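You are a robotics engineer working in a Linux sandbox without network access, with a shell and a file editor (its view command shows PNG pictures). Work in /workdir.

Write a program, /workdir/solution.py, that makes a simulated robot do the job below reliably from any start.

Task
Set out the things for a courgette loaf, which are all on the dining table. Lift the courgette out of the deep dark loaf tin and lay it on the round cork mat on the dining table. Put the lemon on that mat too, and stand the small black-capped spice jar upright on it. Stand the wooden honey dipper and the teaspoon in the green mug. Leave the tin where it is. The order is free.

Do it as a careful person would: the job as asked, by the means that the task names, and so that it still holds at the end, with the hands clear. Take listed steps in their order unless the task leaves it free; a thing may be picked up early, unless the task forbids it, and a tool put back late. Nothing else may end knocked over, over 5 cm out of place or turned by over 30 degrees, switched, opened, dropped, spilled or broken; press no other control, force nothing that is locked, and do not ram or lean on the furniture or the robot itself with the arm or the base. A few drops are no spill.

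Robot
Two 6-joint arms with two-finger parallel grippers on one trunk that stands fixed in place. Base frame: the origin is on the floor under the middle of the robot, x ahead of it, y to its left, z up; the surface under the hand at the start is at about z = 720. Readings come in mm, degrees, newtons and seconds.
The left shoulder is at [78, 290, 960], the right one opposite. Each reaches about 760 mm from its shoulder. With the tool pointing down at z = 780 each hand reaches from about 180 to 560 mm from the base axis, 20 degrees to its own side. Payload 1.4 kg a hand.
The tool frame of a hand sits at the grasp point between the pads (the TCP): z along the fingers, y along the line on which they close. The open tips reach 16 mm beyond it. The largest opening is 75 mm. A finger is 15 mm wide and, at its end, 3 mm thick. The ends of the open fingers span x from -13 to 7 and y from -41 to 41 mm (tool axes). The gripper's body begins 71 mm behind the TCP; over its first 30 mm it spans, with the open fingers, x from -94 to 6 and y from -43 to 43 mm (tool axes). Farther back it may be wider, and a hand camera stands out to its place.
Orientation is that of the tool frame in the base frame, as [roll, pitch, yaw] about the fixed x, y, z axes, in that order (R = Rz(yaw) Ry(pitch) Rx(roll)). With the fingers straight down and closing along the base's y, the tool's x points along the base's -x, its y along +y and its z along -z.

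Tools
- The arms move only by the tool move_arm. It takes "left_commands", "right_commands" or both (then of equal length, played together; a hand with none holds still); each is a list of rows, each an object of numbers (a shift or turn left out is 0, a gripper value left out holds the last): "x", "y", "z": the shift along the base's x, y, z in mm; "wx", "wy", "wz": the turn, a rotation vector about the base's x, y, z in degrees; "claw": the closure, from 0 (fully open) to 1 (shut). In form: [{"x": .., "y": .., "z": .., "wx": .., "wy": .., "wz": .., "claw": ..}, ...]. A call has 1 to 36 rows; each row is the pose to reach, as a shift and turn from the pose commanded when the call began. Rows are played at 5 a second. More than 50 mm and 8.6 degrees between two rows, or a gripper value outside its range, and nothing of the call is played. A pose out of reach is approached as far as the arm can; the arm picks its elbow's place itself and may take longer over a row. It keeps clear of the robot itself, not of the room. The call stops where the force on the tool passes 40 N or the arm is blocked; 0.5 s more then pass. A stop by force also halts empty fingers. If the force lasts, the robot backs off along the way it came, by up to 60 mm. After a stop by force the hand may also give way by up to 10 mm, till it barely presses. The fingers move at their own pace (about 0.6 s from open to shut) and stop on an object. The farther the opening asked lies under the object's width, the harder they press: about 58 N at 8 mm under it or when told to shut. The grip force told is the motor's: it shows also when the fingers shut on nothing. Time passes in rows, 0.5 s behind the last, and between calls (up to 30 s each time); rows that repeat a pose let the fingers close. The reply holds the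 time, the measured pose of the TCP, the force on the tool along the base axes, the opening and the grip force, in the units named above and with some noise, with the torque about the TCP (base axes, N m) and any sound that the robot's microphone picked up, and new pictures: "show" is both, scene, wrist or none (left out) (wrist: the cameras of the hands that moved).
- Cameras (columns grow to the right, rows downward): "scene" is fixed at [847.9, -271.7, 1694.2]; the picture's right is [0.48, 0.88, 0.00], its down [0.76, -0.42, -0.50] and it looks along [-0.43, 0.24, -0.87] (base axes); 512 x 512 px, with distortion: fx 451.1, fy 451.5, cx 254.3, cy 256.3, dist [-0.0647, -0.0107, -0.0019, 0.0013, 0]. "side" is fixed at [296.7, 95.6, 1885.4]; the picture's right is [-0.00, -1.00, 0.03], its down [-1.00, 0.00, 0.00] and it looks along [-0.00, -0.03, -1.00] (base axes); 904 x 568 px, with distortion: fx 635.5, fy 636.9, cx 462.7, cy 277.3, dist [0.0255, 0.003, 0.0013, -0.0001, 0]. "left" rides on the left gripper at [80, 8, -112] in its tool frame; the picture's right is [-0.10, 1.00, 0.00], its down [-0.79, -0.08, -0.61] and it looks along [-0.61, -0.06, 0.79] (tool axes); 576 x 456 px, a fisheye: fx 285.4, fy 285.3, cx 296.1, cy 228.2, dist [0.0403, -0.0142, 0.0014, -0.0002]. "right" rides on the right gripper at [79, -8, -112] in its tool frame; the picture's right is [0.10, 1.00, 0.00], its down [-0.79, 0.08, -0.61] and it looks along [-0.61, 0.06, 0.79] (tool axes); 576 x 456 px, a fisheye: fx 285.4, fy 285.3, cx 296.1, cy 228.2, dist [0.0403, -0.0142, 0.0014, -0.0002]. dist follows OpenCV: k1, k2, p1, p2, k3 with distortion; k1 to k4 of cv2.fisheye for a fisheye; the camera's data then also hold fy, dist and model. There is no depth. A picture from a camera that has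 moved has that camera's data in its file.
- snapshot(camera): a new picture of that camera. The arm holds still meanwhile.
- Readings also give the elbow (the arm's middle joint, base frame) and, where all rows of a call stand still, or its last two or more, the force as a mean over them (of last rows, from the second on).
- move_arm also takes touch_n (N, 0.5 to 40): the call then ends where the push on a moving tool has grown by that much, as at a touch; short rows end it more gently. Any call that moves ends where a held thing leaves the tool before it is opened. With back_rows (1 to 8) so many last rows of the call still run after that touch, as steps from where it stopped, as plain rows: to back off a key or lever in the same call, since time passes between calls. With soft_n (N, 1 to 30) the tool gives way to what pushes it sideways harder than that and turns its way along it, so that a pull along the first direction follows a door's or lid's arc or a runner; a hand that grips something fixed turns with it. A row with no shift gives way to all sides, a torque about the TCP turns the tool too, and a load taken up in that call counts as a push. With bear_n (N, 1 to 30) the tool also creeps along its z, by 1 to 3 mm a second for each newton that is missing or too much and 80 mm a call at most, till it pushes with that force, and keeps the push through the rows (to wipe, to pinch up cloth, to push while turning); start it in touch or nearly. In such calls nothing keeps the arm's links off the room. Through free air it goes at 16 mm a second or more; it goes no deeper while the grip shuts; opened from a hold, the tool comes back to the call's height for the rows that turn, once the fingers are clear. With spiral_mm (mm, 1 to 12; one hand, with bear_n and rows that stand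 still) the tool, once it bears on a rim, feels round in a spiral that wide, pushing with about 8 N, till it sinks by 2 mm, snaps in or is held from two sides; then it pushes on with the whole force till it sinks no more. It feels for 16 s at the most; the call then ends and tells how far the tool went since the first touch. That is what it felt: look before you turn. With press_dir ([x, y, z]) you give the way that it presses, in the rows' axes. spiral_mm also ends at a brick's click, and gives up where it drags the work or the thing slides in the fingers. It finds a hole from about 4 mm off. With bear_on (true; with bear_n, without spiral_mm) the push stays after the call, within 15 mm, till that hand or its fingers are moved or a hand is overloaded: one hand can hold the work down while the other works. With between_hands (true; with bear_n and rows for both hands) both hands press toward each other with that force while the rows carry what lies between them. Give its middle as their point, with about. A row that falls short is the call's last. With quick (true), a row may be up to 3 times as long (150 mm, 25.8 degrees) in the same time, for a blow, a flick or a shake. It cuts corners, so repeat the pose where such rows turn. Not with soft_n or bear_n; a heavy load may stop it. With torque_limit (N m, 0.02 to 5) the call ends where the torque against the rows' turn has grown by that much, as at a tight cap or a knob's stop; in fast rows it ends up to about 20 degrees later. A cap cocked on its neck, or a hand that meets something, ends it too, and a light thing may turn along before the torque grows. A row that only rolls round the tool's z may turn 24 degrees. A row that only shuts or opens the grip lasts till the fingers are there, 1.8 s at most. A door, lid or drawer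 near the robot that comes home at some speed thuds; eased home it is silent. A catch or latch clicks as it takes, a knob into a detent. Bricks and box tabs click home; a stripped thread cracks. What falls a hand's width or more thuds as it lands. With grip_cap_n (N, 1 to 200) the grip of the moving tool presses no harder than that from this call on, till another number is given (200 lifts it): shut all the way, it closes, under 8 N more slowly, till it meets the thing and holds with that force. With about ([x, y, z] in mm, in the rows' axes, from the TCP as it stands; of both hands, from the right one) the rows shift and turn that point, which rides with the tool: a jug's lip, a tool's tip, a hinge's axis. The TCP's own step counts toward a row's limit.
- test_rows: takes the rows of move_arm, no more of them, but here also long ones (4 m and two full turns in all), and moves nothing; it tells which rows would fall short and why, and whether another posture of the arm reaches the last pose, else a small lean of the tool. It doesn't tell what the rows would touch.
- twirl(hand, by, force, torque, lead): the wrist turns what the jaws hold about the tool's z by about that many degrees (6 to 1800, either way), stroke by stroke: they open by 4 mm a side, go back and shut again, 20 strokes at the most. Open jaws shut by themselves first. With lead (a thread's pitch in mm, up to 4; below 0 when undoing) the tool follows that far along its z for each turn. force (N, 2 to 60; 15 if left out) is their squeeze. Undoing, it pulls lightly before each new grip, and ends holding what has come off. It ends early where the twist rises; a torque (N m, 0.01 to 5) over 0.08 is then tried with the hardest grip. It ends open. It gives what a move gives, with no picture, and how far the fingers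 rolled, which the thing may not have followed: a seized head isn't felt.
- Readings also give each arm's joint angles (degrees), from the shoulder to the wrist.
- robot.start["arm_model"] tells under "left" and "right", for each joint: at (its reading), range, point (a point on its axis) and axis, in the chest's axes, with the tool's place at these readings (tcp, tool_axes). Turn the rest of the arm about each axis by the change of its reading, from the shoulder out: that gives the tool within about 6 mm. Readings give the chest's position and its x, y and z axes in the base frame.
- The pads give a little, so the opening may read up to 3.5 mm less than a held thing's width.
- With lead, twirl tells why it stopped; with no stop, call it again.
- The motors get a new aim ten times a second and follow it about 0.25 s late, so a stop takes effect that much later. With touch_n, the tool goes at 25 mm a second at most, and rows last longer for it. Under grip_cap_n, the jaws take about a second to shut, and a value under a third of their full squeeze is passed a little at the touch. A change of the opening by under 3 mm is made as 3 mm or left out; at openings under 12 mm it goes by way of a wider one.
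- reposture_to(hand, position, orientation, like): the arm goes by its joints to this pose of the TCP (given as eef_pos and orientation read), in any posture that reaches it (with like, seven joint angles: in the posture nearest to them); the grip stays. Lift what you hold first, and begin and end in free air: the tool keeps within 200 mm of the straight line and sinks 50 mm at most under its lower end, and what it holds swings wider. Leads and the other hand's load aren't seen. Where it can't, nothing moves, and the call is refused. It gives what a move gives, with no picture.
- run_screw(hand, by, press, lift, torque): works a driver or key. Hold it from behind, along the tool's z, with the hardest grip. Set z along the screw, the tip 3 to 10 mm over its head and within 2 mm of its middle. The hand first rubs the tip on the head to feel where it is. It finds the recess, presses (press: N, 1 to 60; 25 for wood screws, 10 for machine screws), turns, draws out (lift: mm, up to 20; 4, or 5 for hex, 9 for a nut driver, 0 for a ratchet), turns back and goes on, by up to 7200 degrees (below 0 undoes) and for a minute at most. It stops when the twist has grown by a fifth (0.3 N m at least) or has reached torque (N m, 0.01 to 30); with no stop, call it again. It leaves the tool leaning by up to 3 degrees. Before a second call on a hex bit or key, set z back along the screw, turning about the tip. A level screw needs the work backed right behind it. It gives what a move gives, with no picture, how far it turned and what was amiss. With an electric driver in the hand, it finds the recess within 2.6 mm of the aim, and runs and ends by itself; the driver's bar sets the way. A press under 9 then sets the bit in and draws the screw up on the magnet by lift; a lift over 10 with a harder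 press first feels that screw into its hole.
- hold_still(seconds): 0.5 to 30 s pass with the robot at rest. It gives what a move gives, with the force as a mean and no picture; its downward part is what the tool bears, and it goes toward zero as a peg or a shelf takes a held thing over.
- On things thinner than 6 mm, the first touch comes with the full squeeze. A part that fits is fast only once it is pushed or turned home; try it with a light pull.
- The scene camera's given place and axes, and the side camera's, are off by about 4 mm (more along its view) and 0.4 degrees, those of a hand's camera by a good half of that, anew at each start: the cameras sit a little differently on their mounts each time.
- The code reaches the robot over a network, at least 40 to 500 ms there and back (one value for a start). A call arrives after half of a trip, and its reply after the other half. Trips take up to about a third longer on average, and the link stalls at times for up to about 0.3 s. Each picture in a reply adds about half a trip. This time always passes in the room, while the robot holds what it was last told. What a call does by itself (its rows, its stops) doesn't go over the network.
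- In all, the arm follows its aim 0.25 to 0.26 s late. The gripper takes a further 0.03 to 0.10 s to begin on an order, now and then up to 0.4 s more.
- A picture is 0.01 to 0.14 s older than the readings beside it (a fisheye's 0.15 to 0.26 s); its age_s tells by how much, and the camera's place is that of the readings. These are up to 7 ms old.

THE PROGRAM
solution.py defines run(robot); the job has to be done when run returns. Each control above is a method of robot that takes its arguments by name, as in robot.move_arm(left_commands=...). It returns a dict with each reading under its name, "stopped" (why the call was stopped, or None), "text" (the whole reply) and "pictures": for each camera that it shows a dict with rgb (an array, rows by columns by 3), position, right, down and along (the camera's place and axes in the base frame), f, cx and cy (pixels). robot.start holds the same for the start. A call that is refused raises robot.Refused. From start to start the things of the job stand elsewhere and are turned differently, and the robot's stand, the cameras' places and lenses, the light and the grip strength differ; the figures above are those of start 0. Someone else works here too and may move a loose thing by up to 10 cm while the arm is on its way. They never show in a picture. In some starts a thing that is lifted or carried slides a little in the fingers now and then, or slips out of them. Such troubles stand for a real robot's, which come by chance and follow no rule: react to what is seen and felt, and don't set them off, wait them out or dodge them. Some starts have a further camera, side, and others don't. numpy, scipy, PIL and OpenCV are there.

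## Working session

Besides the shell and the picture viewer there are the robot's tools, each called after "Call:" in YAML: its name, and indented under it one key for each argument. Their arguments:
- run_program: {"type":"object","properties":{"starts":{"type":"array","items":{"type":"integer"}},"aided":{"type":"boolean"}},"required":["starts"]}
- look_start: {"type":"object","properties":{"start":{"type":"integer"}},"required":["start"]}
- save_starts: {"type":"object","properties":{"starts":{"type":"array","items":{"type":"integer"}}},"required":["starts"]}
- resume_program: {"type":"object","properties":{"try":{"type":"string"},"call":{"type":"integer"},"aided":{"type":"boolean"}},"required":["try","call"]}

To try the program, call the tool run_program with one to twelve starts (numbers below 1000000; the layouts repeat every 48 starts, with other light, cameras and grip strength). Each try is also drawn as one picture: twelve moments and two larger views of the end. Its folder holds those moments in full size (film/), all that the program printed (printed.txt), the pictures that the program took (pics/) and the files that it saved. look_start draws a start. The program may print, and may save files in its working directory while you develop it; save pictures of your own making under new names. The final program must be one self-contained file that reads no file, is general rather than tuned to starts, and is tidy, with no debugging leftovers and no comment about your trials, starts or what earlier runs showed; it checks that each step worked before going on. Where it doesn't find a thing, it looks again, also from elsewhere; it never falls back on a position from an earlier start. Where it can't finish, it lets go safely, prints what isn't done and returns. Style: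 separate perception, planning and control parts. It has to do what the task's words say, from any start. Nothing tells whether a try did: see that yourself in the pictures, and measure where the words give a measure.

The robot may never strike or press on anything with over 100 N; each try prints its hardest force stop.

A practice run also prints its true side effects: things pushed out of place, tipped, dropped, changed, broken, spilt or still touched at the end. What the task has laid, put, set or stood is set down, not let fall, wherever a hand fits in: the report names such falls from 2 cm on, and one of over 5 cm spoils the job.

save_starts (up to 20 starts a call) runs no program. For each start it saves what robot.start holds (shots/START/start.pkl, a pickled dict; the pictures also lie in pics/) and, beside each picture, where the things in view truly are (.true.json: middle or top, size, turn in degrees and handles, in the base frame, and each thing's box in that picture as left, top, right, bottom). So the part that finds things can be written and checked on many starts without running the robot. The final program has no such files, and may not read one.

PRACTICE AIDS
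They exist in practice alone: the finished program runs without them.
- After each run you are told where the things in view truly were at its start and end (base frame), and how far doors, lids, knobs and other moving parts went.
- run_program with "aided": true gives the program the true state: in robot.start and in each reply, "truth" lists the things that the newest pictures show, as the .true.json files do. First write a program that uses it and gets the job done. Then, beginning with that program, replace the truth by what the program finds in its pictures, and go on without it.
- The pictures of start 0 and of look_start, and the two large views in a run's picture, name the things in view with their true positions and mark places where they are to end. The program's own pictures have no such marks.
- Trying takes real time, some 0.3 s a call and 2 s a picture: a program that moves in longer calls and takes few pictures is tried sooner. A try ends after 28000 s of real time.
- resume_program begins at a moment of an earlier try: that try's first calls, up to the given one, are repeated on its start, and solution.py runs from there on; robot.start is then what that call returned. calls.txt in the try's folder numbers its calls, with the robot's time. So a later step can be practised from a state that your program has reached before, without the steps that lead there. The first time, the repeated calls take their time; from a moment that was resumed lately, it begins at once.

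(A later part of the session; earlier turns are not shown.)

```bash
cd /workdir/dev/parts; sed -n 281,531p p1c_things.py
```

```text
        doubt = np.log1p((pivot / 6) ** 2) + (swing / 6) ** 2 + 1.5 * np.log1p((slide / 5) ** 2)
        head, handle = ((tool * frames).place(np.outer(np.arange(*along), X)) for along in ((38, 63, 6), (-68, 30, 7)))
        if self._at(self.known, head[doubt.argmin()]).mean() < 0.6:
            return load
        seen = (self._at(self._contrast(tool.p, 6), head).mean(-1)
                + 0.7 * self._at(self._contrast(tool.p, 2), handle).mean(-1))
        return Thing.at(load.name, frames[(seen - 0.03 * doubt).argmax()])

    def in_mug(self, name, mug):
        """A utensil as it has come to lean in the mug, or None if nothing new shows there."""
        camera = self.view.camera
        mouth = np.vstack([circle(mug.centre, radius, MUG_RIM, 12)[0] for radius in (8, 18, 28)])
        things = [leaning(name, mug, -25 * heading(towards + aside), towards)
                  for towards, aside in zip(*grid(np.arange(0, 360, 6), np.arange(-50, 51, 25)))]
        handles = np.array([thing.centre + np.outer(np.arange(-68, 20, 4), thing.axis) for thing in things])
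        at_rim = camera.on_plane(camera.project(handles), MUG_RIM)
        weights = np.where(handles[..., 2] > MUG_RIM, 1, 0.5 * (length((at_rim - mug.centre)[..., :2]) < MUG_INNER_RADIUS))
        slant = length(np.cross([thing.axis for thing in things], unit(mug.centre - camera.pose.p)))
        lines = slant ** 0.7 * dot(weights, self._at(cv2.dilate(self._contrast(mug.centre, 2), disc(2)), handles))
        if self._at(self.known, mouth).mean() < 0.8 or self._at(self.change, mouth).mean() + 0.04 * lines.max() < 0.07:
            return None
        return things[lines.argmax()]


def guesses(name, views, known, table):
    """Poses at rest in which the thing's shape fits the views best, as seen from above."""
    cell, reach = 2.5, 56
    x, y = np.meshgrid(*[np.arange(middle - table[2], min(middle + table[2], 1000), cell) for middle in table[:2]])
    found = []
    for rest in {"jar": (standing, lying), "mug": (standing,), "orange": (standing,)}.get(name, (lying,)):
        model = rest(name, (0, 0), 0.0)
        points = np.stack([x, y, np.full_like(x, model.centre[2] + 36 * (name == "jar") * model.axis[2])], -1)
        seen, likely = np.zeros((2,) + x.shape, np.float32)
        for view, mask in zip(views, known):
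            pixels = view.camera.project(points).astype(np.float32)
            steepness = unit(view.camera.pose.p - points)[..., 2]
            weight = (sample(mask, pixels) > 0.99) * ramp(steepness, 0.25, 0.6) * np.minimum(view.sharpness(points), 1)
            colours = cv2.remap(log_colours(view.camera.rgb, 0.8), pixels, None, cv2.INTER_LINEAR,
                                borderMode=cv2.BORDER_REPLICATE)
            seen += weight
            likely += weight * evidence(name, colours - view.white, weight > 0, 1 / cell)
        for direction in np.arange(0.0, 1 if model.upright else 180 if name in ("tin", "lemon") else 360, 15):
            parts = paint(rest(name, (0, 0), direction), lambda p: p[:, :2] / cell + reach, (2 * reach + 1,) * 2)
            inside = (parts > 0) & (parts != PLAIN)
            if (likely > 0.3 * seen).sum() < 0.15 * inside.sum():
                break
            around = grown(inside, 4) & ~grown(parts > 0, 1)
            response = 0
            for sign, region in ((1, inside), (-1, around)):
                sums = [cv2.filter2D(image, -1, region / region.sum(), borderType=cv2.BORDER_CONSTANT)
                        for image in (likely, seen)]
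                response = response + sign * sums[0] / (sums[1] + 0.15)
            for _ in range(3):
                row, column = np.unravel_index(response.argmax(), response.shape)
                found.append((response[row, column], rest(name, (x[row, column], y[row, column]), direction)))
                cv2.circle(response, (int(column), int(row)), 20, 0.0, -1)
    kept, least = [], max([0.12] + [0.5 * response for response, _ in found])
    for response, thing in sorted(found, key=lambda guess: -guess[0]):
        alike = [other for other in kept if length(other.centre - thing.centre) < 18 + 0.15 * thing.size
                 and angle_between(other.across, thing.across) < 40]
        if response > least and not alike:
            kept.append(thing)
    return kept[:12]


class Scene:
    """Where the things are. Those that weren't found where they should be are
    doubted; those that haven't been seen since they were let go are unseen."""

    def __init__(self, calibration):
        self.calibration = calibration
        self.things = {}
        self.covariances = {}
        self.doubted = set(WEIGHTS)
        self.unseen = set()
        self.held = None
        self.looks = 0
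        self.whites = {}
        self.backdrop = Backdrop()

    def edge_room(self, xy):
        return self.calibration.edge_room(xy)

    def in_tin(self, thing):
        tin = self.things.get("tin")
        return (tin is not None and thing.name != "tin"
                and (np.abs((thing.centre - tin.centre) @ tin.frame().R)[:2] < TIN_RIM[:2] - 10).all())

    def in_mug(self, thing):
        return thing.name in UTENSILS and thing.axis[2] < -0.5 and thing.lowest() < MUG_RIM - 20

    def support(self, thing):
        if self.in_tin(thing):
            return TIN_BOTTOM
        return MAT_Z if length((thing.centre - self.things["mat"].centre)[:2]) < MAT_RADIUS else TABLE_Z

    def settled(self, thing):
        return thing if thing.name == "tin" else thing.resting(self.support(thing))

    def is_sure(self, name):
        return name not in self.doubted | self.unseen | {self.held}

    def is_done(self, name):
        if not self.is_sure(name):
            return False
        thing = self.things[name]
        if name in UTENSILS:
            return self.in_mug(thing)
        inside = MAT_RADIUS - length(thing.ends()[:, :2] - self.things["mat"].centre[:2]).max()
        return inside > 10 and (name != "jar" or thing.upright)

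    def take(self, name):
        self.held = name
        self.backdrop.forget(self.things.pop(name))
        self.doubted |= self.unseen
        self.unseen.clear()

    def release(self, thing):
        """Notes where a thing that has left the hand should come to rest."""
        if self.in_mug(thing) and length((thing.head - self.things["mug"].centre)[:2]) < MUG_INNER_RADIUS + 4:
            towards = azimuth(-thing.axis)
            thing = leaning(thing.name, self.things["mug"], -25 * heading(towards), towards)
            self.doubted.add(thing.name)
        else:
            rest = standing if thing.axis[2] > 0.85 and thing.name == "jar" else lying
            thing = self.settled(rest(thing.name, thing.centre, azimuth(thing.axis)))
        self.things[thing.name], self.covariances[thing.name] = thing, 12.0 ** 2 * np.eye(3)
        self.unseen.add(thing.name)
        self.held = None

    def update(self, views, load=None):
        """Follows the things in new views, and searches these for things that aren't where they were."""
        self.looks += 1
        self.things["mat"] = standing("mat", self.calibration.part("mat"))
        for view in views:
            covered = sum(view.parts(thing) for thing in [*self.things.values(), load] if thing and thing.name != "mat")
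            marble = view.marble & (covered == 0)
            if marble.sum() > 6000 or view.name not in self.whites:
                self.whites[view.name] = bare_marble(view.camera.rgb, marble)[1]
            view.white = self.whites[view.name]
        for name in WEIGHTS:
            if name != self.held and not (name in UTENSILS and self.is_done(name)):
                self._update(name, views, load)
        for view in views:
            if view.name == "scene":
                self._watch_mug(view, load)

    def _watch_mug(self, view, load):
        """Looks in the mug for a utensil that has left the hand there and isn't seen on the table."""
        mug = self.things.get("mug")
        awaited = [name for name in UTENSILS
                   if name in self.unseen and length((self.things[name].centre - mug.centre)[:2]) < 120]
        self.backdrop.update(view, mug if awaited else load)
        for name in awaited:
            thing = name in self.doubted and self.is_sure("mug") and self.backdrop.in_mug(name, mug)
            if thing:
                self._note(thing, self.covariances[name])

    def _update(self, name, views, load):
        starts = HANDLE_TURNS if name == "mug" else NO_CHANGE
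        match = None if name in self.doubted else self._match(self.things[name], views, load, starts=starts)
        if match and match.quality > STILL_THERE and match.shares.max() > 0.4:
            if match.quality > FOUND:
                self._accept(match)
            return
        if match and match.shares.max() > 0.65:
            self.doubted.add(name)
        if name in self.doubted or name == "mug":
            self._search(name, views, load)

    def _search(self, name, views, load):
        known = [self._known(view, name, load) for view in views]
        things = [self.settled(thing) for thing in guesses(name, views, known, self.calibration.part("table"))]
        if name in self.things and not self.in_mug(self.things[name]):
            things.append(self.things[name])
        matches = [self._match(thing, views, load, starts=SWERVES, steps=(5.0,))
                   for thing in things if self._has_room(thing, 25)]
        best = max((match for match in matches if match and self._has_room(match.thing, 8)),
                   key=lambda match: match.merit, default=None)
        starts = HANDLE_TURNS if name == "mug" else SCATTER
        best = best and self._match(self.settled(best.thing), views, load, starts=starts)
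        if best and best.quality > FOUND and best.shares.max() > 0.6:
            self.covariances.pop(name, None)
            self._accept(best)

    def _has_room(self, thing, tolerance):
        """Whether a thing could be there: on the table, and not inside another."""
        if thing.name == "tin":
            return True
        along, radii = thing.balls()
        centres = thing.centre + np.outer(along, thing.axis)
        others = [other for name, other in self.things.items() if name not in (thing.name, "mat", *self.doubted)]
        gaps = [(other.distance(centres) - radii).min() for other in others]
        return min(gaps + [self.edge_room(thing.centre[:2]) - 25]) > -tolerance

    def _known(self, view, name, load, thing=None):
        """The pixels that tell about a thing: those where nothing else stands before it or looks like it."""
        known = view.free if thing and name in ("courgette", "lemon", "orange", "jar") else view.table
        if name in ("jar", "spoon", "tin"):
            known = known & ~view.mat_rim
        if name in self.things and self.in_mug(self.things[name]):
            known = known & ~view.over_mug(self.things["mug"])
        for other in [*self.things.values(), load]:
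            if not other or other.name in (name, "mat") or other.name in self.doubted:
                continue
            nearer = thing and view.sharpness(other.centre) > view.sharpness(thing.centre)
            holds = thing and other.name == "tin" and self.in_tin(thing)
            if other is load or nearer and name != "tin" or holds or name in ("spoon", "jar") and (
                    not thing or name == "spoon" or other.name == "tin"):
                parts = view.parts(other)
                margin = (7 if other is load else 3) * view.sharpness(other.centre)
                known = known & ~grown((parts > 0) & ((parts != HOLLOW) | (not holds)), int(min(margin, 12)) + 1)
        return known

    def _match(self, thing, views, load, **options):
        """The best match near a pose, or None if no view shows enough of the thing."""
        near = 1.6 * thing.size if thing.name == "tin" else 0
        views = [view for view in views if length(thing.centre - view.camera.pose.p) > near
                 and (view.parts(thing) > 0)[view.free].sum() > 20]
        sights = [Sight(view, thing, self._known(view, thing.name, load, thing)) for view in views]
        sights = sorted([s for s in sights if s.share(thing) > 0.25], key=lambda s: -s.weight * s.share(thing))[:4]
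        return fit(sights, thing, **options) if sights else None

    def _accept(self, match):
        """Blends a match with what was known. A slanting view tells little about the distance."""
        thing, name = match.thing, match.thing.name
        information = 1e-3 * np.eye(3)
        for sight, share in zip(match.sights, match.shares):
            ray = thing.centre - sight.camera.pose.p
            aside, steepness = unit(np.cross(Z, ray + 1e-6 * X)), unit(ray)[2]
            ahead = np.cross(aside, Z)
            weights = np.outer(aside, aside) + steepness ** 4 * np.outer(ahead, ahead) + steepness ** 2 * np.outer(Z, Z)
            information += weights * share ** 3 / (1.5 ** 2 + (0.003 * length(ray)) ** 2)
        before, covariance = self.things.get(name), np.linalg.inv(information)
        if name in self.covariances:
            swing = (azimuth(thing.across) - azimuth(before.across) + 180) % 360 - 180
            change = np.append((thing.centre - before.centre)[:2], np.radians(swing) * thing.size / 1.5)
            own_axes = np.array([np.cross(before.across, Z), before.across, Z])
            prior = self.covariances[name] + 1.5 ** 2 * np.eye(3)
            if change @ np.linalg.solve(prior + covariance, change) < 4 ** 2:
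                gain = prior @ np.linalg.inv(prior + covariance)
                thing, covariance = slid(before, own_axes @ gain @ change), prior - gain @ prior
        if name == "mug" and before:
            for other in filter(self.in_mug, list(self.things.values())):
                self.things[other.name] = replace(other, centre=other.centre + thing.centre - before.centre)
        self._note(self.settled(thing), covariance)

    def _note(self, thing, covariance):
        self.things[thing.name], self.covariances[thing.name] = thing, covariance
        self.doubted.discard(thing.name)
        self.unseen.discard(thing.name)
```

```bash
cd /workdir/dev/parts; sed -n 1,250p p2_planning.py
```

```text
# ----------------------------------------------------------------------------
# Planning
# ----------------------------------------------------------------------------

LEAST_CLEARANCE = 2.5
HOVER = 65.0
# How high a thing is carried, and how far it may slide down in the fingers unnoticed.
LIFT, SLIDE = 45.0, 18.0
PAD_POINT = {"courgette": (-4, 0, 4), "lemon": (-7, 0, -2), "jar": (-8, 0, -4), "dipper": PINCH, "spoon": PINCH}
MAT_SPOTS = {"courgette": (0, -70), "lemon": (-70, 55), "jar": (55, 65)}
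CAMERA_PLACE = np.array([79.0, 0.0, -111.5])
CLEAR_SIGHT = 22.0

# For each way of taking a thing, the least, the best and the greatest of: the
# place along the thing, the fingers' lean along it, their swing round it, their
# skew about the vertical, and their opening.
GRASP_RANGES = {
    "courgette": [(-30, -12, 5), (-45, 0, 45), (-25, 0, 25), (-6, 0, 6), (54, 68, 75)],
    "lemon": [(-5, 0, 5), (-60, 0, 60), (-50, 0, 50), (-42, 0, 42), (66, 75, 75)],
    "standing jar": [(-2, 0, 6), (-92, -65, -15), (-180, 0, 180), (0, 0, 0), (60, 75, 75)],
    "jar": [(-14, -8, -2), (-50, 0, 50), (-45, 0, 45), (-15, 0, 15), (58, 70, 75)],
    "dipper": [(-50, -32, 12), (-45, 0, 50), (-30, 0, 30), (-65, 0, 65), (24, 40, 62)],
    "spoon": [(-42, -28, 20), (-45, 0, 50), (-30, 0, 30), (-65, 0, 65), (20, 36, 62)],
    "press on the head": [(5, 44, 50), (-40, 0, 40), (-35, 0, 35), (-90, 0, 90), (0, 0, 0)],
    "press on the handle": [(-62, -55, -25), (-40, 0, 40), (-35, 0, 35), (-90, 0, 90), (0, 0, 0)],
}
FREE_ANGLE = {"standing jar": 2, "press on the head": 3, "press on the handle": 3}
# Behind this place the spoon's handle lies too flat on the table to be pinched.
SPOON_ARCH = -36.0


class Choices:
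    """A record whose fields are single values or equally long arrays."""

    def __getitem__(self, index):
        return type(self)(*(value[index] for value in vars(self).values()))

    def __len__(self):
        return len(self.cost)


@dataclass
class Grasp(Choices):
    """The tool's pose, its pose in the thing's frame once the fingers have shut,
    their opening before, the way up from there, and a cost."""
    tool: Pose
    hold: Pose
    opening: np.ndarray
    lift: np.ndarray
    cost: np.ndarray

    def backed(self, distance):
        return self.tool.shifted(-distance * self.tool.R[..., 2])

    def hover(self, thing):
        """The pose from which the hand comes down, with its fingertips higher than the thing."""
        tool = self.backed(HOVER)
        return tool.shifted(np.maximum(thing.highest() + 28 - tool.p[..., 2:], 0) * Z)


@dataclass
class Spot(Choices):
    """The frame in which a thing is to end, the way back from there, and a cost."""
    frame: Pose
    entry: np.ndarray
    cost: np.ndarray


def crowding(clearance, wanted=14.0):
    return np.where(clearance < LEAST_CLEARANCE, np.inf, 6 * (np.maximum(wanted - clearance, 0) / wanted) ** 2)


def beam_distance(points):
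    return box_distance(np.abs(points - BEAM_CENTRE) - BEAM_HALF) - 2


def trailed(thing, along, shifts):
    """The frames of a utensil that is drawn by a place along it, while its far end trails."""
    lead = thing.centre + along * thing.axis
    behind = lead - thing.ends()[int(along < 0)]
    axes = turn(Z, azimuth(behind + shifts) - azimuth(behind)) @ thing.frame().R
    return Pose(lead + shifts - along * axes[..., 0], axes)


def release_opening(name):
    return {"courgette": 66.0, "lemon": FULL_OPENING, "jar": 66.0}.get(name, 26.0)


def held_opening(name):
    return 2 * float(np.interp(-20, *OUTLINES[name].T))


class Planner:
    """Chooses grasps, places, viewpoints and paths for one arm among the known things.
    The leeway lets the hand come that much closer to the tin."""

    def __init__(self, linkage, joint_error, scene, other_arm=(), leeway=0.0):
        self.linkage = linkage
        self.joints = linkage.joints
        self.body = body_balls(linkage.side)
        self.joint_error = joint_error
        self.scene = scene
        self.other_arm = other_arm
        self.leeway = leeway
        self.random = np.random.default_rng(scene.looks)

    def joint_room(self, q):
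        motors = q - self.joint_error
        return np.nan_to_num(np.minimum(motors - JOINT_LOW, JOINT_HIGH - motors), nan=-30.0)

    def strain(self, q):
        """A cost that grows near the joints' limits and is infinite beyond them."""
        room = self.joint_room(q)
        cost = 3 * (np.maximum(1 - room / [10, 10, 22, 10, 20, 10], 0) ** 2).sum(-1)
        return np.where(room.min(-1) < 0, np.inf, cost)

    def _gap(self, centres, radii, skip=(), floor=True):
        """The least distance of balls from the robot, the things and the table."""
        gap = np.minimum(beam_distance(centres), length(centres[..., :2] - self.linkage.base.p[:2]) - 55)
        for part in self.other_arm:
            gap = np.minimum(gap, part.distance(centres))
        for name, thing in self.scene.things.items():
            if name not in skip and (floor or name != "mat"):
                near = (length(centres - thing.centre) < thing.size + radii + 50) & (
                    centres[..., 2] < thing.highest() + radii + 50)
                gap[near] = np.minimum(gap[near], thing.distance(centres[near]) + self.leeway * (name == "tin"))
        if floor:
            gap = np.minimum(gap, centres[..., 2] - (TABLE_Z if self.scene.things else MUG_RIM))
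        return np.minimum((gap - radii).min(-1), 50)

    def hand_gap(self, q, opening, around=None, held=None):
        """The arm's clearance. The fingers' ends may be at a thing that they are around,
        and then also at the table. The robot itself shuns its beam by its readings."""
        q = np.nan_to_num(q)
        fingers, radii = finger_balls(opening)
        centres = self.linkage.tool(q).place(fingers)
        ends = radii < 4
        body, body_radii = self.linkage.balls(q)
        nominal = NOMINAL[self.linkage.side].tool(q - self.joint_error)
        return np.min([(beam_distance(nominal.place(fingers)) - radii).min(-1),
                       (beam_distance(nominal.place(self.body[:, :3])) - self.body[:, 3]).min(-1),
                       self._gap(body, body_radii, (held,)),
                       self._gap(centres[..., ~ends, :], radii[~ends], (held,)),
                       self._gap(centres[..., ends, :], radii[ends], (held, around), floor=around is None)], 0)

    def load_gap(self, thing, frames, skip=(), floor=True):
        along, radii = thing.balls()
        return self._gap(frames.place(np.outer(along, X)), radii, (thing.name, *skip), floor)

    # Grasps

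    def _settled(self, thing, tool, opening):
        """Moves tools along their fingers so that these touch the table for a thin
        thing and stay above it for a thick one. Also tells how far they went on."""
        centres, radii = finger_balls(opening)
        support = self.scene.support(thing)
        height = (tool.place(centres)[..., 2] - radii).min(-1) - support
        thin = thing.name in UTENSILS and thing.lowest() < support + 6 and abs(thing.axis[2]) < 0.2
        drop = height if thin else np.minimum(height - 5, 0)
        return tool.shifted(tool.R[..., 2] * (drop / np.maximum(-tool.R[..., 2, 2], 0.3))[..., None]), drop

    def _ways_in(self, thing, grasps):
        return np.array([self.joints(tool) for tool in (*map(grasps.backed, (0, 20, 42)), grasps.hover(thing))])

    def _hands_at(self, thing, samples, flips):
        """The hand's poses that the samples describe, the places of the thing between
        the fingers, and how far the tools went on along these."""
        along, lean, swing, skew, opening = samples.T
        pivot = thing.centre + along[:, None] * thing.axis
        twist = Pose(pivot - apply(turn(Z, skew), pivot), turn(Z, skew))
        frames = twist * thing.frame()
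        axes = frames.R @ turn(X, swing) @ turn(Y, -lean) @ np.diag([1.0, -1, -1]) @ turn(Z, 180 * flips)
        tool, drop = self._settled(thing, Pose(pivot - apply(axes, PAD_POINT[thing.name]), axes), opening)
        return Grasp(tool, frames.inverse() * tool, opening, np.zeros_like(pivot), np.zeros(len(pivot))), pivot, drop

    def _grasps_from(self, thing, samples, flips):
        """The grasps that the samples describe, and by how much each is within what is possible."""
        grasps, pivot, drop = self._hands_at(thing, samples, flips)
        tool, opening, skew = grasps.tool, grasps.opening, samples[:, 3]
        ways = self._ways_in(thing, grasps)
        room = self.joint_room(ways).min((0, 2))
        fingers, radii = finger_balls(opening)
        play = (thing.distance(tool.place(fingers)) - radii).min(-1)
        tips = tool.place(np.stack([np.outer(opening, side * Y / 2) + 16 * Z for side in (-1, 1)], 1))
        reach = 4 - (tips[..., 2].max(-1) - pivot[:, 2]) if thing.name in UTENSILS else 12 + drop
        if thing.name == "spoon":
            reach = np.minimum(reach, 0.6 * ((tips.mean(1) - thing.centre) @ thing.axis - SPOON_ARCH))
        gap = np.full(len(pivot), -20.0)
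        near = np.flatnonzero((room > -6) & (reach > -6) & (play > -2))
        gap[near] = self.hand_gap(ways[:, near], opening[near], around=thing.name).min(0)
        if not thing.upright:
            gap = np.minimum(gap, self.load_gap(thing, tool * grasps.hold.inverse(), floor=False)
                             + 8 + 60 / (1 + np.abs(skew)))
        grasps.cost = (self.strain(ways).max(0) + crowding(gap) + crowding(play, 12.0) + np.where(reach < 0, np.inf, 0)
                       + (np.minimum(drop, 0) / 7) ** 2)
        if thing.name in UTENSILS:
            head_hidden = grasps.hold.R[:, 0, 0] < 0
            grasps.cost += 2 * np.exp(-np.abs(reach) / 2) + 1.5 * head_hidden
        return grasps, np.min([gap - LEAST_CLEARANCE, play - LEAST_CLEARANCE, reach, room], 0)

    def _sampled(self, thing, way, build):
        """The best of random hand poses; where few are possible, the samples close in on these."""
        low, best, high = np.array(GRASP_RANGES[way], float).T
        spread = np.maximum(high - low, 1e-6) * [0.25, 0.3, 0.16, 0.08, 0.25]
        if way in FREE_ANGLE:
            spread[FREE_ANGLE[way]] = 2000
        plain = np.clip(best + self.random.normal(size=(2000, 5)) * spread * [1, 1, 1, 0.3, 1], low, high)
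        samples = np.vstack([plain, self.random.uniform(low, high, (3000, 5))])
        flips = self.random.integers(0, 2, len(samples))
        for shrink in (0.1, 0.06, 0.04, 0.03, None):
            grasps, margin = build(thing, samples, flips)
            grasps.cost = grasps.cost + 0.25 * dot((samples - best) / spread, (samples - best) / spread)
            if (margin > 4).sum() > 60 or shrink is None:
                break
            parents = np.argsort(0.2 * np.abs(samples[:, 3]) / spread[3] - np.minimum(margin, 8))[:100].repeat(12)
            jitter = shrink * (high - low) * self.random.normal(size=(len(parents), 5))
            jitter[::12] = 0
            samples, flips = np.clip(samples[parents] + jitter, low, high), flips[parents]
        order = np.argsort(grasps.cost)[:500]
        return grasps[order[np.isfinite(grasps.cost[order])]]

    def grasps(self, thing):
        way = "standing jar" if thing.upright else thing.name
        return self._with_lifts(thing, self._sampled(thing, way, self._grasps_from))

    def _with_lifts(self, thing, grasps):
        """Adds to each grasp the best way to lift the thing clear."""
        if not len(grasps):
            return grasps
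        in_tin = self.scene.in_tin(thing)
        height = TABLE_Z + 84 + SLIDE - thing.lowest() if in_tin else LIFT
        back = -grasps.tool.R[..., 2] / np.maximum(-grasps.tool.R[..., 2, 2], 0.6)[..., None]
        lifts = height * np.array([np.broadcast_to(way, back.shape) for way in (Z, back, Z + 0.7 * X)])
        lifts = lifts[:1] if in_tin else lifts
        costs = np.zeros(lifts.shape[:2])
        for part in (0.5, 1.0):
            tools = grasps.tool.shifted(part * lifts)
            q = self.joints(tools)
            gap = self.hand_gap(q, held_opening(thing.name), thing.name, thing.name)
            if not in_tin:
                gap = np.minimum(gap, self.load_gap(thing, tools * grasps.hold.inverse(), floor=False) + 6)
            costs = np.maximum(costs, self.strain(q) + crowding(gap))
        costs = 0.5 * costs + 0.3 * np.arange(len(lifts))[:, None]
        grasps = replace(grasps, lift=lifts[costs.argmin(0), np.arange(len(grasps))], cost=grasps.cost + costs.min(0))
        return grasps[np.isfinite(grasps.cost)]

    def _presses_from(self, thing, samples, flips):
        """The like of _grasps_from, for shut fingers that are set on the thing."""
```

```bash
cd /workdir/dev/parts; sed -n 251,493p p2_planning.py
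```

```text
        presses = self._hands_at(thing, samples, flips)[0]
        ways = self._ways_in(thing, presses)
        gap = self.hand_gap(ways, 0.0, thing.name).min(0)
        presses.cost = self.strain(ways).max(0) + crowding(gap)
        return presses, np.minimum(gap - LEAST_CLEARANCE, self.joint_room(ways).min((0, 2)))

    def drag(self, thing):
        """For a utensil that lies too tight to be pinched: shut fingers on it, and in
        place of the lift a shift that draws it into the open. None if there is none."""
        best, lowest = None, np.inf
        for way in ("press on the head", "press on the handle"):
            presses = self._sampled(thing, way, self._presses_from)[:60:3]
            for shift, cost in zip(*self._slides(thing, presses.hold.p[0, 0])) if len(presses) else ():
                tools = [presses.tool.shifted(part * shift) for part in (0.1, 0.2, 0.4, 0.6, 0.8, 1)]
                q = np.array([self.joints(tool) for tool in (*tools, presses.hover(thing).shifted(shift))])
                costs = cost + presses.cost + (self.strain(q) + crowding(self.hand_gap(q, 0.0, thing.name) + 2)).max(0)
                if costs.min() < lowest:
                    best, lowest = replace(presses[costs.argmin()], lift=shift), costs.min()
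        return best

    def _slides(self, thing, along):
        """Shifts by which a utensil may be drawn over the table, and their costs."""
        direction, distance = grid(np.arange(0, 360, 10), np.arange(50, 301, 50))
        shifts = distance[:, None] * heading(direction)
        frames = trailed(thing, along, np.linspace(0, 1, 16)[:, None, None] * shifts)
        xy = frames.p[..., :2]
        margins = np.array([self.load_gap(thing, frames, floor=False), self.scene.edge_room(xy) - 45,
                            length(xy - self.scene.things["mat"].centre[:2]) - MAT_RADIUS - 55])
        free = (margins > np.minimum(margins[:, :1], 0) - 4).all((0, 1))
        above_handle = frames[-1].place(-30 * X[None]) + 65 * Z
        room = self._gap(above_handle, np.array([25.0]), (thing.name,), floor=False)
        backwards = np.maximum(-np.sign(along) * heading(direction) @ thing.axis, 0)
        return shifts[free], (3 * crowding(room, 50.0) + distance / 150 + 4 * backwards ** 2)[free]

    def regrasp(self, grasp, old, new):
        """The same grasp on a thing that has proved to lie a little elsewhere, or None."""
        change = (azimuth(new.axis) - azimuth(old.axis) + 180) % 360 - 180
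        for swing in [0.0] if old.upright else [change] + [0.0] * int(abs(change) < 8):
            pivot = (grasp.tool.p - old.centre) @ old.axis
            tool = Pose(new.centre + pivot * new.axis, turn(Z, swing)) * grasp.tool.shifted(
                -old.centre - pivot * old.axis)
            moved = replace(grasp, tool=self._settled(new, tool, grasp.opening)[0])
            q = np.array([self.joints(moved.backed(back)) for back in (0, 20, 42)])
            if self.joint_room(q).min() > -1 and self.hand_gap(q, grasp.opening, around=new.name).min() > 0.5:
                return moved
        return None

    # Places

    def _spots_on(self, thing, rests, xy, z, cost):
        """Frames of a thing at rest at level places, in every direction."""
        index, turns = pairs(len(xy), 24 * len(rests))
        models = [rest(thing.name, (0, 0), direction, z).frame() for rest in rests for direction in range(0, 360, 15)]
        frames = Pose(np.array([model.p for model in models]), np.array([model.R for model in models]))[turns]
        frames.p[:, :2] = xy[index]
        cost = cost[index] + crowding(self.load_gap(thing, frames, floor=False) - 8, 40.0)
        return Spot(frames, np.tile(LIFT * Z, (len(index), 1)), cost)

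    def spots_on_mat(self, thing):
        middle = self.scene.things["mat"].centre[:2]
        offsets = np.column_stack(grid(np.arange(-120, 121, 24), np.arange(-120, 121, 24)))
        offsets = offsets[length(offsets) < 125]
        spots = self._spots_on(thing, [standing if thing.name == "jar" else lying], middle + offsets, MAT_Z,
                               (length(offsets - MAT_SPOTS[thing.name]) / 60) ** 2)
        along, radii = thing.balls()
        inside = MAT_RADIUS - (length(spots.frame.place(np.outer(along, X))[..., :2] - middle) + radii).max(-1)
        spots.cost = spots.cost + crowding(inside - 18, 25.0)
        return spots[np.isfinite(spots.cost)]

    def spots_on_table(self, thing):
        """Free places on the bare table, where a thing can be put to be taken anew with ease.
        A jar that has fallen over is easy to stand up once its cap points to the arm."""
        xy = np.column_stack(grid(np.arange(270, 720, 30), np.arange(-420, 540, 30)))
        reach = length(xy - self.linkage.base.p[:2])
        usable = (self.scene.edge_room(xy) > 55) & (reach < 620)
        rests, easy_reach = ([standing, lying], 520) if thing.name == "jar" else ([lying], 380)
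        goal = self.scene.things["mug" if thing.name in UTENSILS else "mat"].centre[:2]
        cost = ((reach - easy_reach) / 90) ** 2 + (length(xy - goal) / 300) ** 2
        spots = self._spots_on(thing, rests, xy[usable], TABLE_Z, cost[usable])
        if thing.name == "jar":
            cap = spots.frame.R[:, :2, 0]
            spots.cost += 14 * length(cap) + 6 * dot(cap, unit((spots.frame.p - self.linkage.base.p)[:, :2]))
        ends = spots.frame.place(np.outer(thing.outline[[0, -1], 0], X))[..., :2]
        off_mat = (length(ends - self.scene.things["mat"].centre[:2]) - MAT_RADIUS).min(-1)
        spots.cost = spots.cost + crowding(np.minimum(self.scene.edge_room(ends).min(-1) - 25, off_mat - 15), 25.0)
        return spots[np.isfinite(spots.cost)]

    def spots_in_mug(self, thing):
        """Frames of a utensil that stands head down in the mug, leaning a little."""
        mug = self.scene.things["mug"]
        lean, towards, aside, spin, above = grid([3, 10, 17, 22], np.arange(0, 360, 30), [-11, 0, 11],
                                                 np.arange(0, 360, 15), [1, 11])
        axes = turn(Z, towards) @ turn(Y, 90 + lean) @ turn(X, spin)
        middle = np.array([*mug.centre[:2], MUG_FLOOR + 45]) + aside[:, None] * heading(towards + 90)
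        tips = middle + axes[..., 0] * ((45 - above) / np.cos(np.radians(lean)))[:, None]
        frames = Pose(tips - thing.outline[-1, 0] * axes[..., 0], axes)
        entry = np.array([*mug.centre[:2], MUG_RIM + 12 + SLIDE]) - tips
        along, radii = thing.balls()
        wall = other = np.full(len(lean), np.inf)
        for part in np.linspace(0, 1, 6):
            way = frames.shifted(part * entry)
            wall = np.minimum(wall, (mug.distance(way.place(np.outer(along, X))) - radii).min(-1))
            other = np.minimum(other, self.load_gap(thing, way, ("mug",), floor=False))
        cost = 0.6 * crowding(wall, 20.0) + (np.maximum(6 - other, 0) / 12) ** 2 + 0.3 * (lean < 5) + above / 12
        return Spot(frames, entry, cost)[np.isfinite(cost)]

    def goal_spots(self, thing):
        return self.spots_in_mug(thing) if thing.name in UTENSILS else self.spots_on_mat(thing)

    def _place_costs(self, hold, spots, start):
        """Costs, as far as the joints tell, of bringing holds to spots. A utensil
        had best lean away from the hand, and so from the next one."""
        tool = spots.frame * hold
        q = self.joints(tool)
        cost = spots.cost + np.maximum(self.strain(q), self.strain(self.joints(tool.shifted(spots.entry))))
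        leaning = dot(spots.frame.R[:, :2, 0], unit(tool.R[:, :2, 2])) * (spots.frame.R[:, 2, 0] < -0.7)
        return cost + 3 * leaning + np.nan_to_num(length((q - start) / [150, 150, 150, 120, 80, 200]))

    def place_cost(self, name, tool, entry):
        """The cost of the arm's closeness to things on its way in and out."""
        shut, spread = held_opening(name), release_opening(name)
        ways = [(tool, spread), (tool.shifted(0.5 * entry), shut), (tool.shifted(entry), shut),
                (tool.shifted(-30 * tool.R[..., 2]), spread), (tool.shifted(-HOVER * tool.R[..., 2]), spread)]
        costs = []
        for way, opening in ways:
            q = self.joints(way)
            costs.append(crowding(self.hand_gap(q, opening, name, name)) + np.where(np.isinf(self.strain(q)), np.inf, 0))
        return np.max(costs, 0)

    def _cheapest(self, name, holds, spots, costs):
        """Checks pairs of a hold and a spot for clearance, from the cheapest on."""
        order = np.argsort(costs)
        order = order[np.isfinite(costs[order])][:4000]
        best, lowest = None, np.inf
        for first in range(0, len(order), 250):
            batch = order[first:first + 250]
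            if costs[batch[0]] >= lowest - 0.3:
                break
            total = costs[batch] + self.place_cost(name, spots.frame[batch] * holds[batch], spots.entry[batch])
            if total.min() < lowest:
                best, lowest = batch[total.argmin()], total.min()
        return best, lowest

    def pick_and_place(self, thing, grasps, spots):
        """The best grasp and spot, and their cost; None and infinity if there are none."""
        if not len(grasps) or not len(spots):
            return None, None, np.inf
        count = len(grasps) * len(spots)
        picked, placed = np.divmod(self.random.choice(count, min(count, 90000), replace=False), len(spots))
        holds, spots = grasps.hold[picked], spots[placed]
        costs = grasps.cost[picked] + self._place_costs(holds, spots, self.joints(grasps.tool)[picked])
        best, cost = self._cheapest(thing.name, holds, spots, costs)
        return (None, None, np.inf) if best is None else (grasps[picked[best]], spots[best], cost)

    def to_goal(self, thing):
        return self.pick_and_place(thing, self.grasps(thing), self.goal_spots(thing))[0]

    def to_better_place(self, thing):
        return self.pick_and_place(thing, self.grasps(thing), self.spots_on_table(thing))[0]

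    def place(self, load, q, spots):
        """The best spot for a thing in the hand (given in the tool's frame), or None."""
        if not len(spots):
            return None
        holds = load.frame().inverse()[None][np.zeros(len(spots), int)]
        best, _ = self._cheapest(load.name, holds, spots, self._place_costs(holds, spots, q))
        return None if best is None else spots[best]

    # Ways and viewpoints

    def path(self, start, goal, opening, load=None):
        """Joint angles along a free curve that stays low and short, or None."""
        ends = self.linkage.tool(np.array([start, goal]))
        shifts = np.column_stack(grid([0, 90], [0], [0, 45, 90, 150, 230]))
        handles = [self.joints(ends[k].shifted(shifts)) for k in (0, 1)]
        handles = np.stack([handle[index] for handle, index in zip(handles, pairs(len(shifts), len(shifts)))], 1)
        handles = handles[np.isfinite(handles).all((1, 2))]
        t = np.linspace(0, 1, 25)
        weights = np.column_stack([(1 - t) ** 3, 3 * t * (1 - t) ** 2, 3 * t * t * (1 - t), t ** 3])
        best, lowest = None, np.inf
        for spread in (16.0, 9.0, 5.0, None):
            knots = np.concatenate([np.broadcast_to(start, (len(handles), 1, 6)), handles,
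                                    np.broadcast_to(goal, (len(handles), 1, 6))], 1)
            curves = weights @ knots
            danger, cost = self._path_costs(curves, opening, load)
            cost = cost + 20 * danger
            if np.where(danger > 0, np.inf, cost).min() < lowest:
                index = np.where(danger > 0, np.inf, cost).argmin()
                best, lowest = curves[index], cost[index]
            if lowest < 6 or spread is None:
                break
            handles = handles[np.argsort(cost)[:10]].repeat(15, 0)
            handles = handles + spread * self.random.normal(size=handles.shape)
        return best

    def _path_costs(self, curves, opening, load):
        """How far each curve is from being safe, and its cost. Near its ends a curve
        may be as close to things as these are."""
        tools = self.linkage.tool(curves)
        gap = self.hand_gap(curves, opening)
        cost = length(np.diff(tools.p, axis=1)).sum(1) / 400 + length(np.diff(curves, axis=1)).sum(1) / 300
        if load is not None:
            frames = tools * load.frame()
            gap = np.min([gap, self.load_gap(load, frames), self.load_gap(load, frames.shifted(-SLIDE * Z))], 0)
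            cost += (frames.p[..., 2].max(1) - frames.p[:, [0, -1], 2].max(1)) / 50
            cost += np.maximum(50 - self.scene.edge_room(frames.p[..., :2]), 0).mean(1) / 10
        from_ends = [length(tools.p - tools.p[:, [k]]) + 2 * length(curves - curves[:, [k]]) for k in (0, -1)]
        wanted, least = (np.minimum(most, np.minimum(gap[:, [0]] + slope * from_ends[0], gap[:, [-1]] + slope * from_ends[1]))
                         for most, slope in ((32, 0.3), (12, 0.03)))
        room = self.joint_room(curves).min(-1)
        danger = np.maximum(least - 2 - gap, np.minimum(room[:, [0, -1]].min(1, keepdims=True), 0) - 0.1 - room)
        return np.maximum(danger, 0).max(1), cost + 10 * (np.maximum(wanted - gap, 0) / 25).max(1) ** 2

    def way_out(self, q, opening, around):
        """The pose to which the hand can draw back most safely."""
        tool = self.linkage.tool(q)
        ways = unit(np.outer([1, 1, 0.4, 0], -tool.R[:, 2]) + np.outer([0, 0.4, 1, 1], Z))
        ways = np.vstack([HOVER * ways, 0.5 * HOVER * ways])
        q = self.joints(tool.shifted(np.array([0.3, 0.6, 1.0])[:, None, None] * ways))
        gaps = np.minimum(self.hand_gap(q, opening, around, around), 8).sum(0)
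        return tool.shifted(ways[(gaps + np.minimum(self.joint_room(q).min((0, 2)), 0) - 0.3 * np.arange(8)).argmax()])

    def viewpoint(self, start, target, distance, slopes=(0, 15, 30, 45), preferred=None, avoid=()):
        """Joint angles from which the hand's camera sees the target clear of the fingers, or None.
        A line of sight is preferred along the given one, and unlike those to avoid."""
        bearing, slope, roll, far = grid(np.arange(0, 360, 20), slopes, np.arange(0, 360, 30), [0.85, 1.0, 1.3])
        axes = turn(Z, bearing) @ turn(Y, 180 - slope) @ turn(Z, roll)
        sight = axes[..., 2]
        eyes = target - (far * distance)[:, None] * sight
        axes = axes @ turn(Y, CLEAR_SIGHT)
        q = self.joints(Pose(eyes - axes @ CAMERA_PLACE, axes))
        cost = (self.strain(q) + np.nan_to_num(length((q - start) / 120)) + 4 * np.abs(far - 1)
                + (slope - slopes[0]) / 40 + np.where(behind_beam(eyes, target), np.inf, 0))
        if preferred is not None:
            cost += 4 * (1 - np.abs(sight @ preferred))
        for other in avoid:
            cost += 4 * np.maximum(1 - angle_between(sight, other) / 35, 0)
        order = np.argsort(cost)[:300]
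        order = order[np.isfinite(cost[order])]
        line = target - np.linspace(60, distance, 12)[:, None] * sight[order, None]
        blocked = self._gap(line, np.zeros(12), UTENSILS, floor=False) < 12
        cost = cost[order] + crowding(self.hand_gap(q[order], FULL_OPENING) - 15, 25.0) + 5 * blocked
        return q[order[cost.argmin()]] if np.isfinite(cost).any() else None
```

```bash
cd /workdir/dev/parts; cat p3_control.py
```

```text
# ----------------------------------------------------------------------------
# Control
# ----------------------------------------------------------------------------

MOST_ROWS = 36
# Paces: the most that the tool shifts, that it turns and that a joint turns in one row.
FREE_PACE, LOADED_PACE, NEAR_PACE = (42.0, 7.5, 12.0), (30.0, 6.5, 9.0), (11.0, 3.5, 2.0)
FRICTION = np.array([0.26, 0.065, 0.1, 0.25, 0.35, 0.32])
FRICTION_PER_NM = np.array([0.0, 0.07, 0.08, 0.17, 0.15, 0.0])
ON_THE_TABLE = {"bear_n": 3, "press_dir": [0, 0, -1]}


class Setback(Exception):
    """A step did not work as planned."""


class Arm:
    """Drives one arm and its gripper. Poses and joint angles are the true ones,
    as far as the calibration knows them."""

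    def __init__(self, robot, side, calibration):
        self.robot = robot
        self.side = side
        self.calibration = calibration
        self.reply = robot.start
        self.lag = np.zeros(6)
        self.load = None
        self.gripping = self.slipped = False

    @property
    def reading(self):
        axes = Rotation.from_euler("xyz", self.reply[f"{self.side}_orientation"], degrees=True).as_matrix()
        return Pose(np.array(self.reply[f"{self.side}_eef_pos"], float), axes)

    @property
    def motors(self):
        angles, mirror = self.reply[f"{self.side}_joint angles"], -SIDE[self.side]
        coarse = np.array([mirror * angles[0], angles[1], angles[3], angles[4],
                           mirror * (angles[5] - 90), mirror * angles[6]])
        fine = NOMINAL[self.side].joints(self.reading)
        return fine if (np.abs(fine - coarse) < 1).all() else coarse

    @property
    def joint_error(self):
        return self.calibration.joint_error(self.side, self.motors)

    @property
    def joints(self):
        return self.motors + self.joint_error

    @property
    def linkage(self):
        return self.calibration.linkage(self.side)

    @property
    def tool(self):
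        return self.linkage.tool(self.joints)

    @property
    def opening(self):
        return self.reply[f"{self.side}_gripper_width"]

    def _call(self, rows, **options):
        try:
            self.reply = self.robot.move_arm(**{f"{self.side}_commands": rows}, **options)
        except self.robot.Refused as refusal:
            raise Setback(f"a move was refused: {refusal}") from refusal
        if self.reply["stopped"]:
            self.slipped |= "left the tool" in self.reply["stopped"]
            raise Setback(f"a move was stopped: {self.reply['stopped']}")

    def _friction(self, motors):
        """The angles by which the joints trail their commands."""
        return FRICTION + FRICTION_PER_NM * np.abs(NOMINAL[self.side].torques(motors, 0.0))

    def _play(self, commands, opening=None, pressing=False, **options):
        """Plays joint commands. In free air the lag behind them can only be friction's."""
        claw = {} if opening is None else {"claw": float(np.clip(1 - opening / FULL_OPENING, 0, 1))}
        while len(commands):
            origin, poses = NOMINAL[self.side].tool(self.motors + self.lag), NOMINAL[self.side].tool(commands)
            steps = np.hstack([poses.p - origin.p, rotation_vector(poses.R @ origin.R.T)])[:MOST_ROWS]
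            count = np.append(length(steps[:, 3:]) < 160, False).argmin()
            self.lag = np.zeros(6)
            self._call([dict(zip(("x", "y", "z", "wx", "wy", "wz"), step.tolist()), **claw) for step in steps[:count]],
                       **options)
            most = np.inf if pressing else self._friction(self.motors) + 0.3
            self.lag, commands = np.clip(commands[count - 1] - self.motors, -most, most), commands[count:]
            if length(self.reading.p - poses.p[count - 1]) > 60:
                raise Setback("the arm fell short of its aim")

    def follow(self, path, pace=None, **manner):
        """Follows joint angles, with a soft start and stop. Each joint's command leads by its friction."""
        pace = pace or (FREE_PACE if self.load is None else LOADED_PACE)
        path = np.array([q - self.calibration.joint_error(self.side, q - self.joint_error) for q in path])
        path[0], lags = self.motors, [self.lag]
        for before, after in zip(path, path[1:]):
            band = self._friction(after)
            lags.append(np.clip(lags[-1] + 3 * (after - before), np.minimum(-band, lags[-1]), np.maximum(band, lags[-1])))
        path = path + lags
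        poses = NOMINAL[self.side].tool(path)
        steps = [length(np.diff(poses.p, axis=0)), length(rotation_vector(poses.R[1:] @ transposed(poses.R[:-1]))),
                 np.abs(np.diff(path, axis=0)).max(1)]
        progress = np.append(0, np.cumsum((np.transpose(steps) / pace).max(1) + 1e-6))
        rows = np.arange(int(np.ceil(progress[-1])) + 2)
        speeds = np.minimum(np.minimum(rows, rows[::-1]) + 0.5, 2)
        moments = progress[-1] * np.cumsum(speeds) / speeds.sum()
        self._play(np.column_stack([np.interp(moments, progress, q) for q in path.T]), **manner)

    def straight(self, goal, **manner):
        path = self.linkage.joints(self.tool.towards(goal, np.linspace(0, 1, 9)))
        path = path[np.isfinite(path).all(1)]
        if len(path) < 7:
            raise Setback("a pose is out of reach")
        self.follow(path, NEAR_PACE, **manner)

    def settle(self, goal, within):
        """Goes straight to a pose and corrects what friction leaves."""
        misses = []
        for attempt in range(6):
            self.straight(goal)
            misses.append(goal.p - self.tool.p)
            if length(misses[-1]) < within + 0.6 * attempt:
                break
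            if attempt > 1 and length(sum(misses[-3:])) > 30:
                raise Setback("something holds the hand back")

    def land(self, goal):
        """Sinks through a pose, step by step, till what the hand holds bears it up."""
        self.straight(goal.shifted(28 * Z))
        for height in np.arange(21, -30, -7):
            before = self.tool.p[2]
            self.straight(goal.shifted(height * Z), pressing=True)
            if self.tool.p[2] > max(goal.p[2] + height + 4, before - 3):
                return self.relax()
        raise Setback("nothing bears it up")

    def relax(self):
        """Takes back what the command lies beyond the arm."""
        self._play(self.motors[None])

    def bear_down(self):
        """Sets the fingertips lightly on the table."""
        self._call([{"z": 0.0}] * 6, **ON_THE_TABLE)

    def grip(self, force, on_the_table=False):
        """Shuts the fingers, which they do slowly under a small force."""
        self.gripping, self.slipped = True, False
        rows = [{"claw": 1.0}] * (14 if force < 8 else 8)
        self._call(rows, grip_cap_n=force, **(ON_THE_TABLE if on_the_table else {}))

    def open(self, opening):
        self.gripping = False
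        self._call([{"claw": max(1 - opening / FULL_OPENING, 0.0)}] * 2)
```

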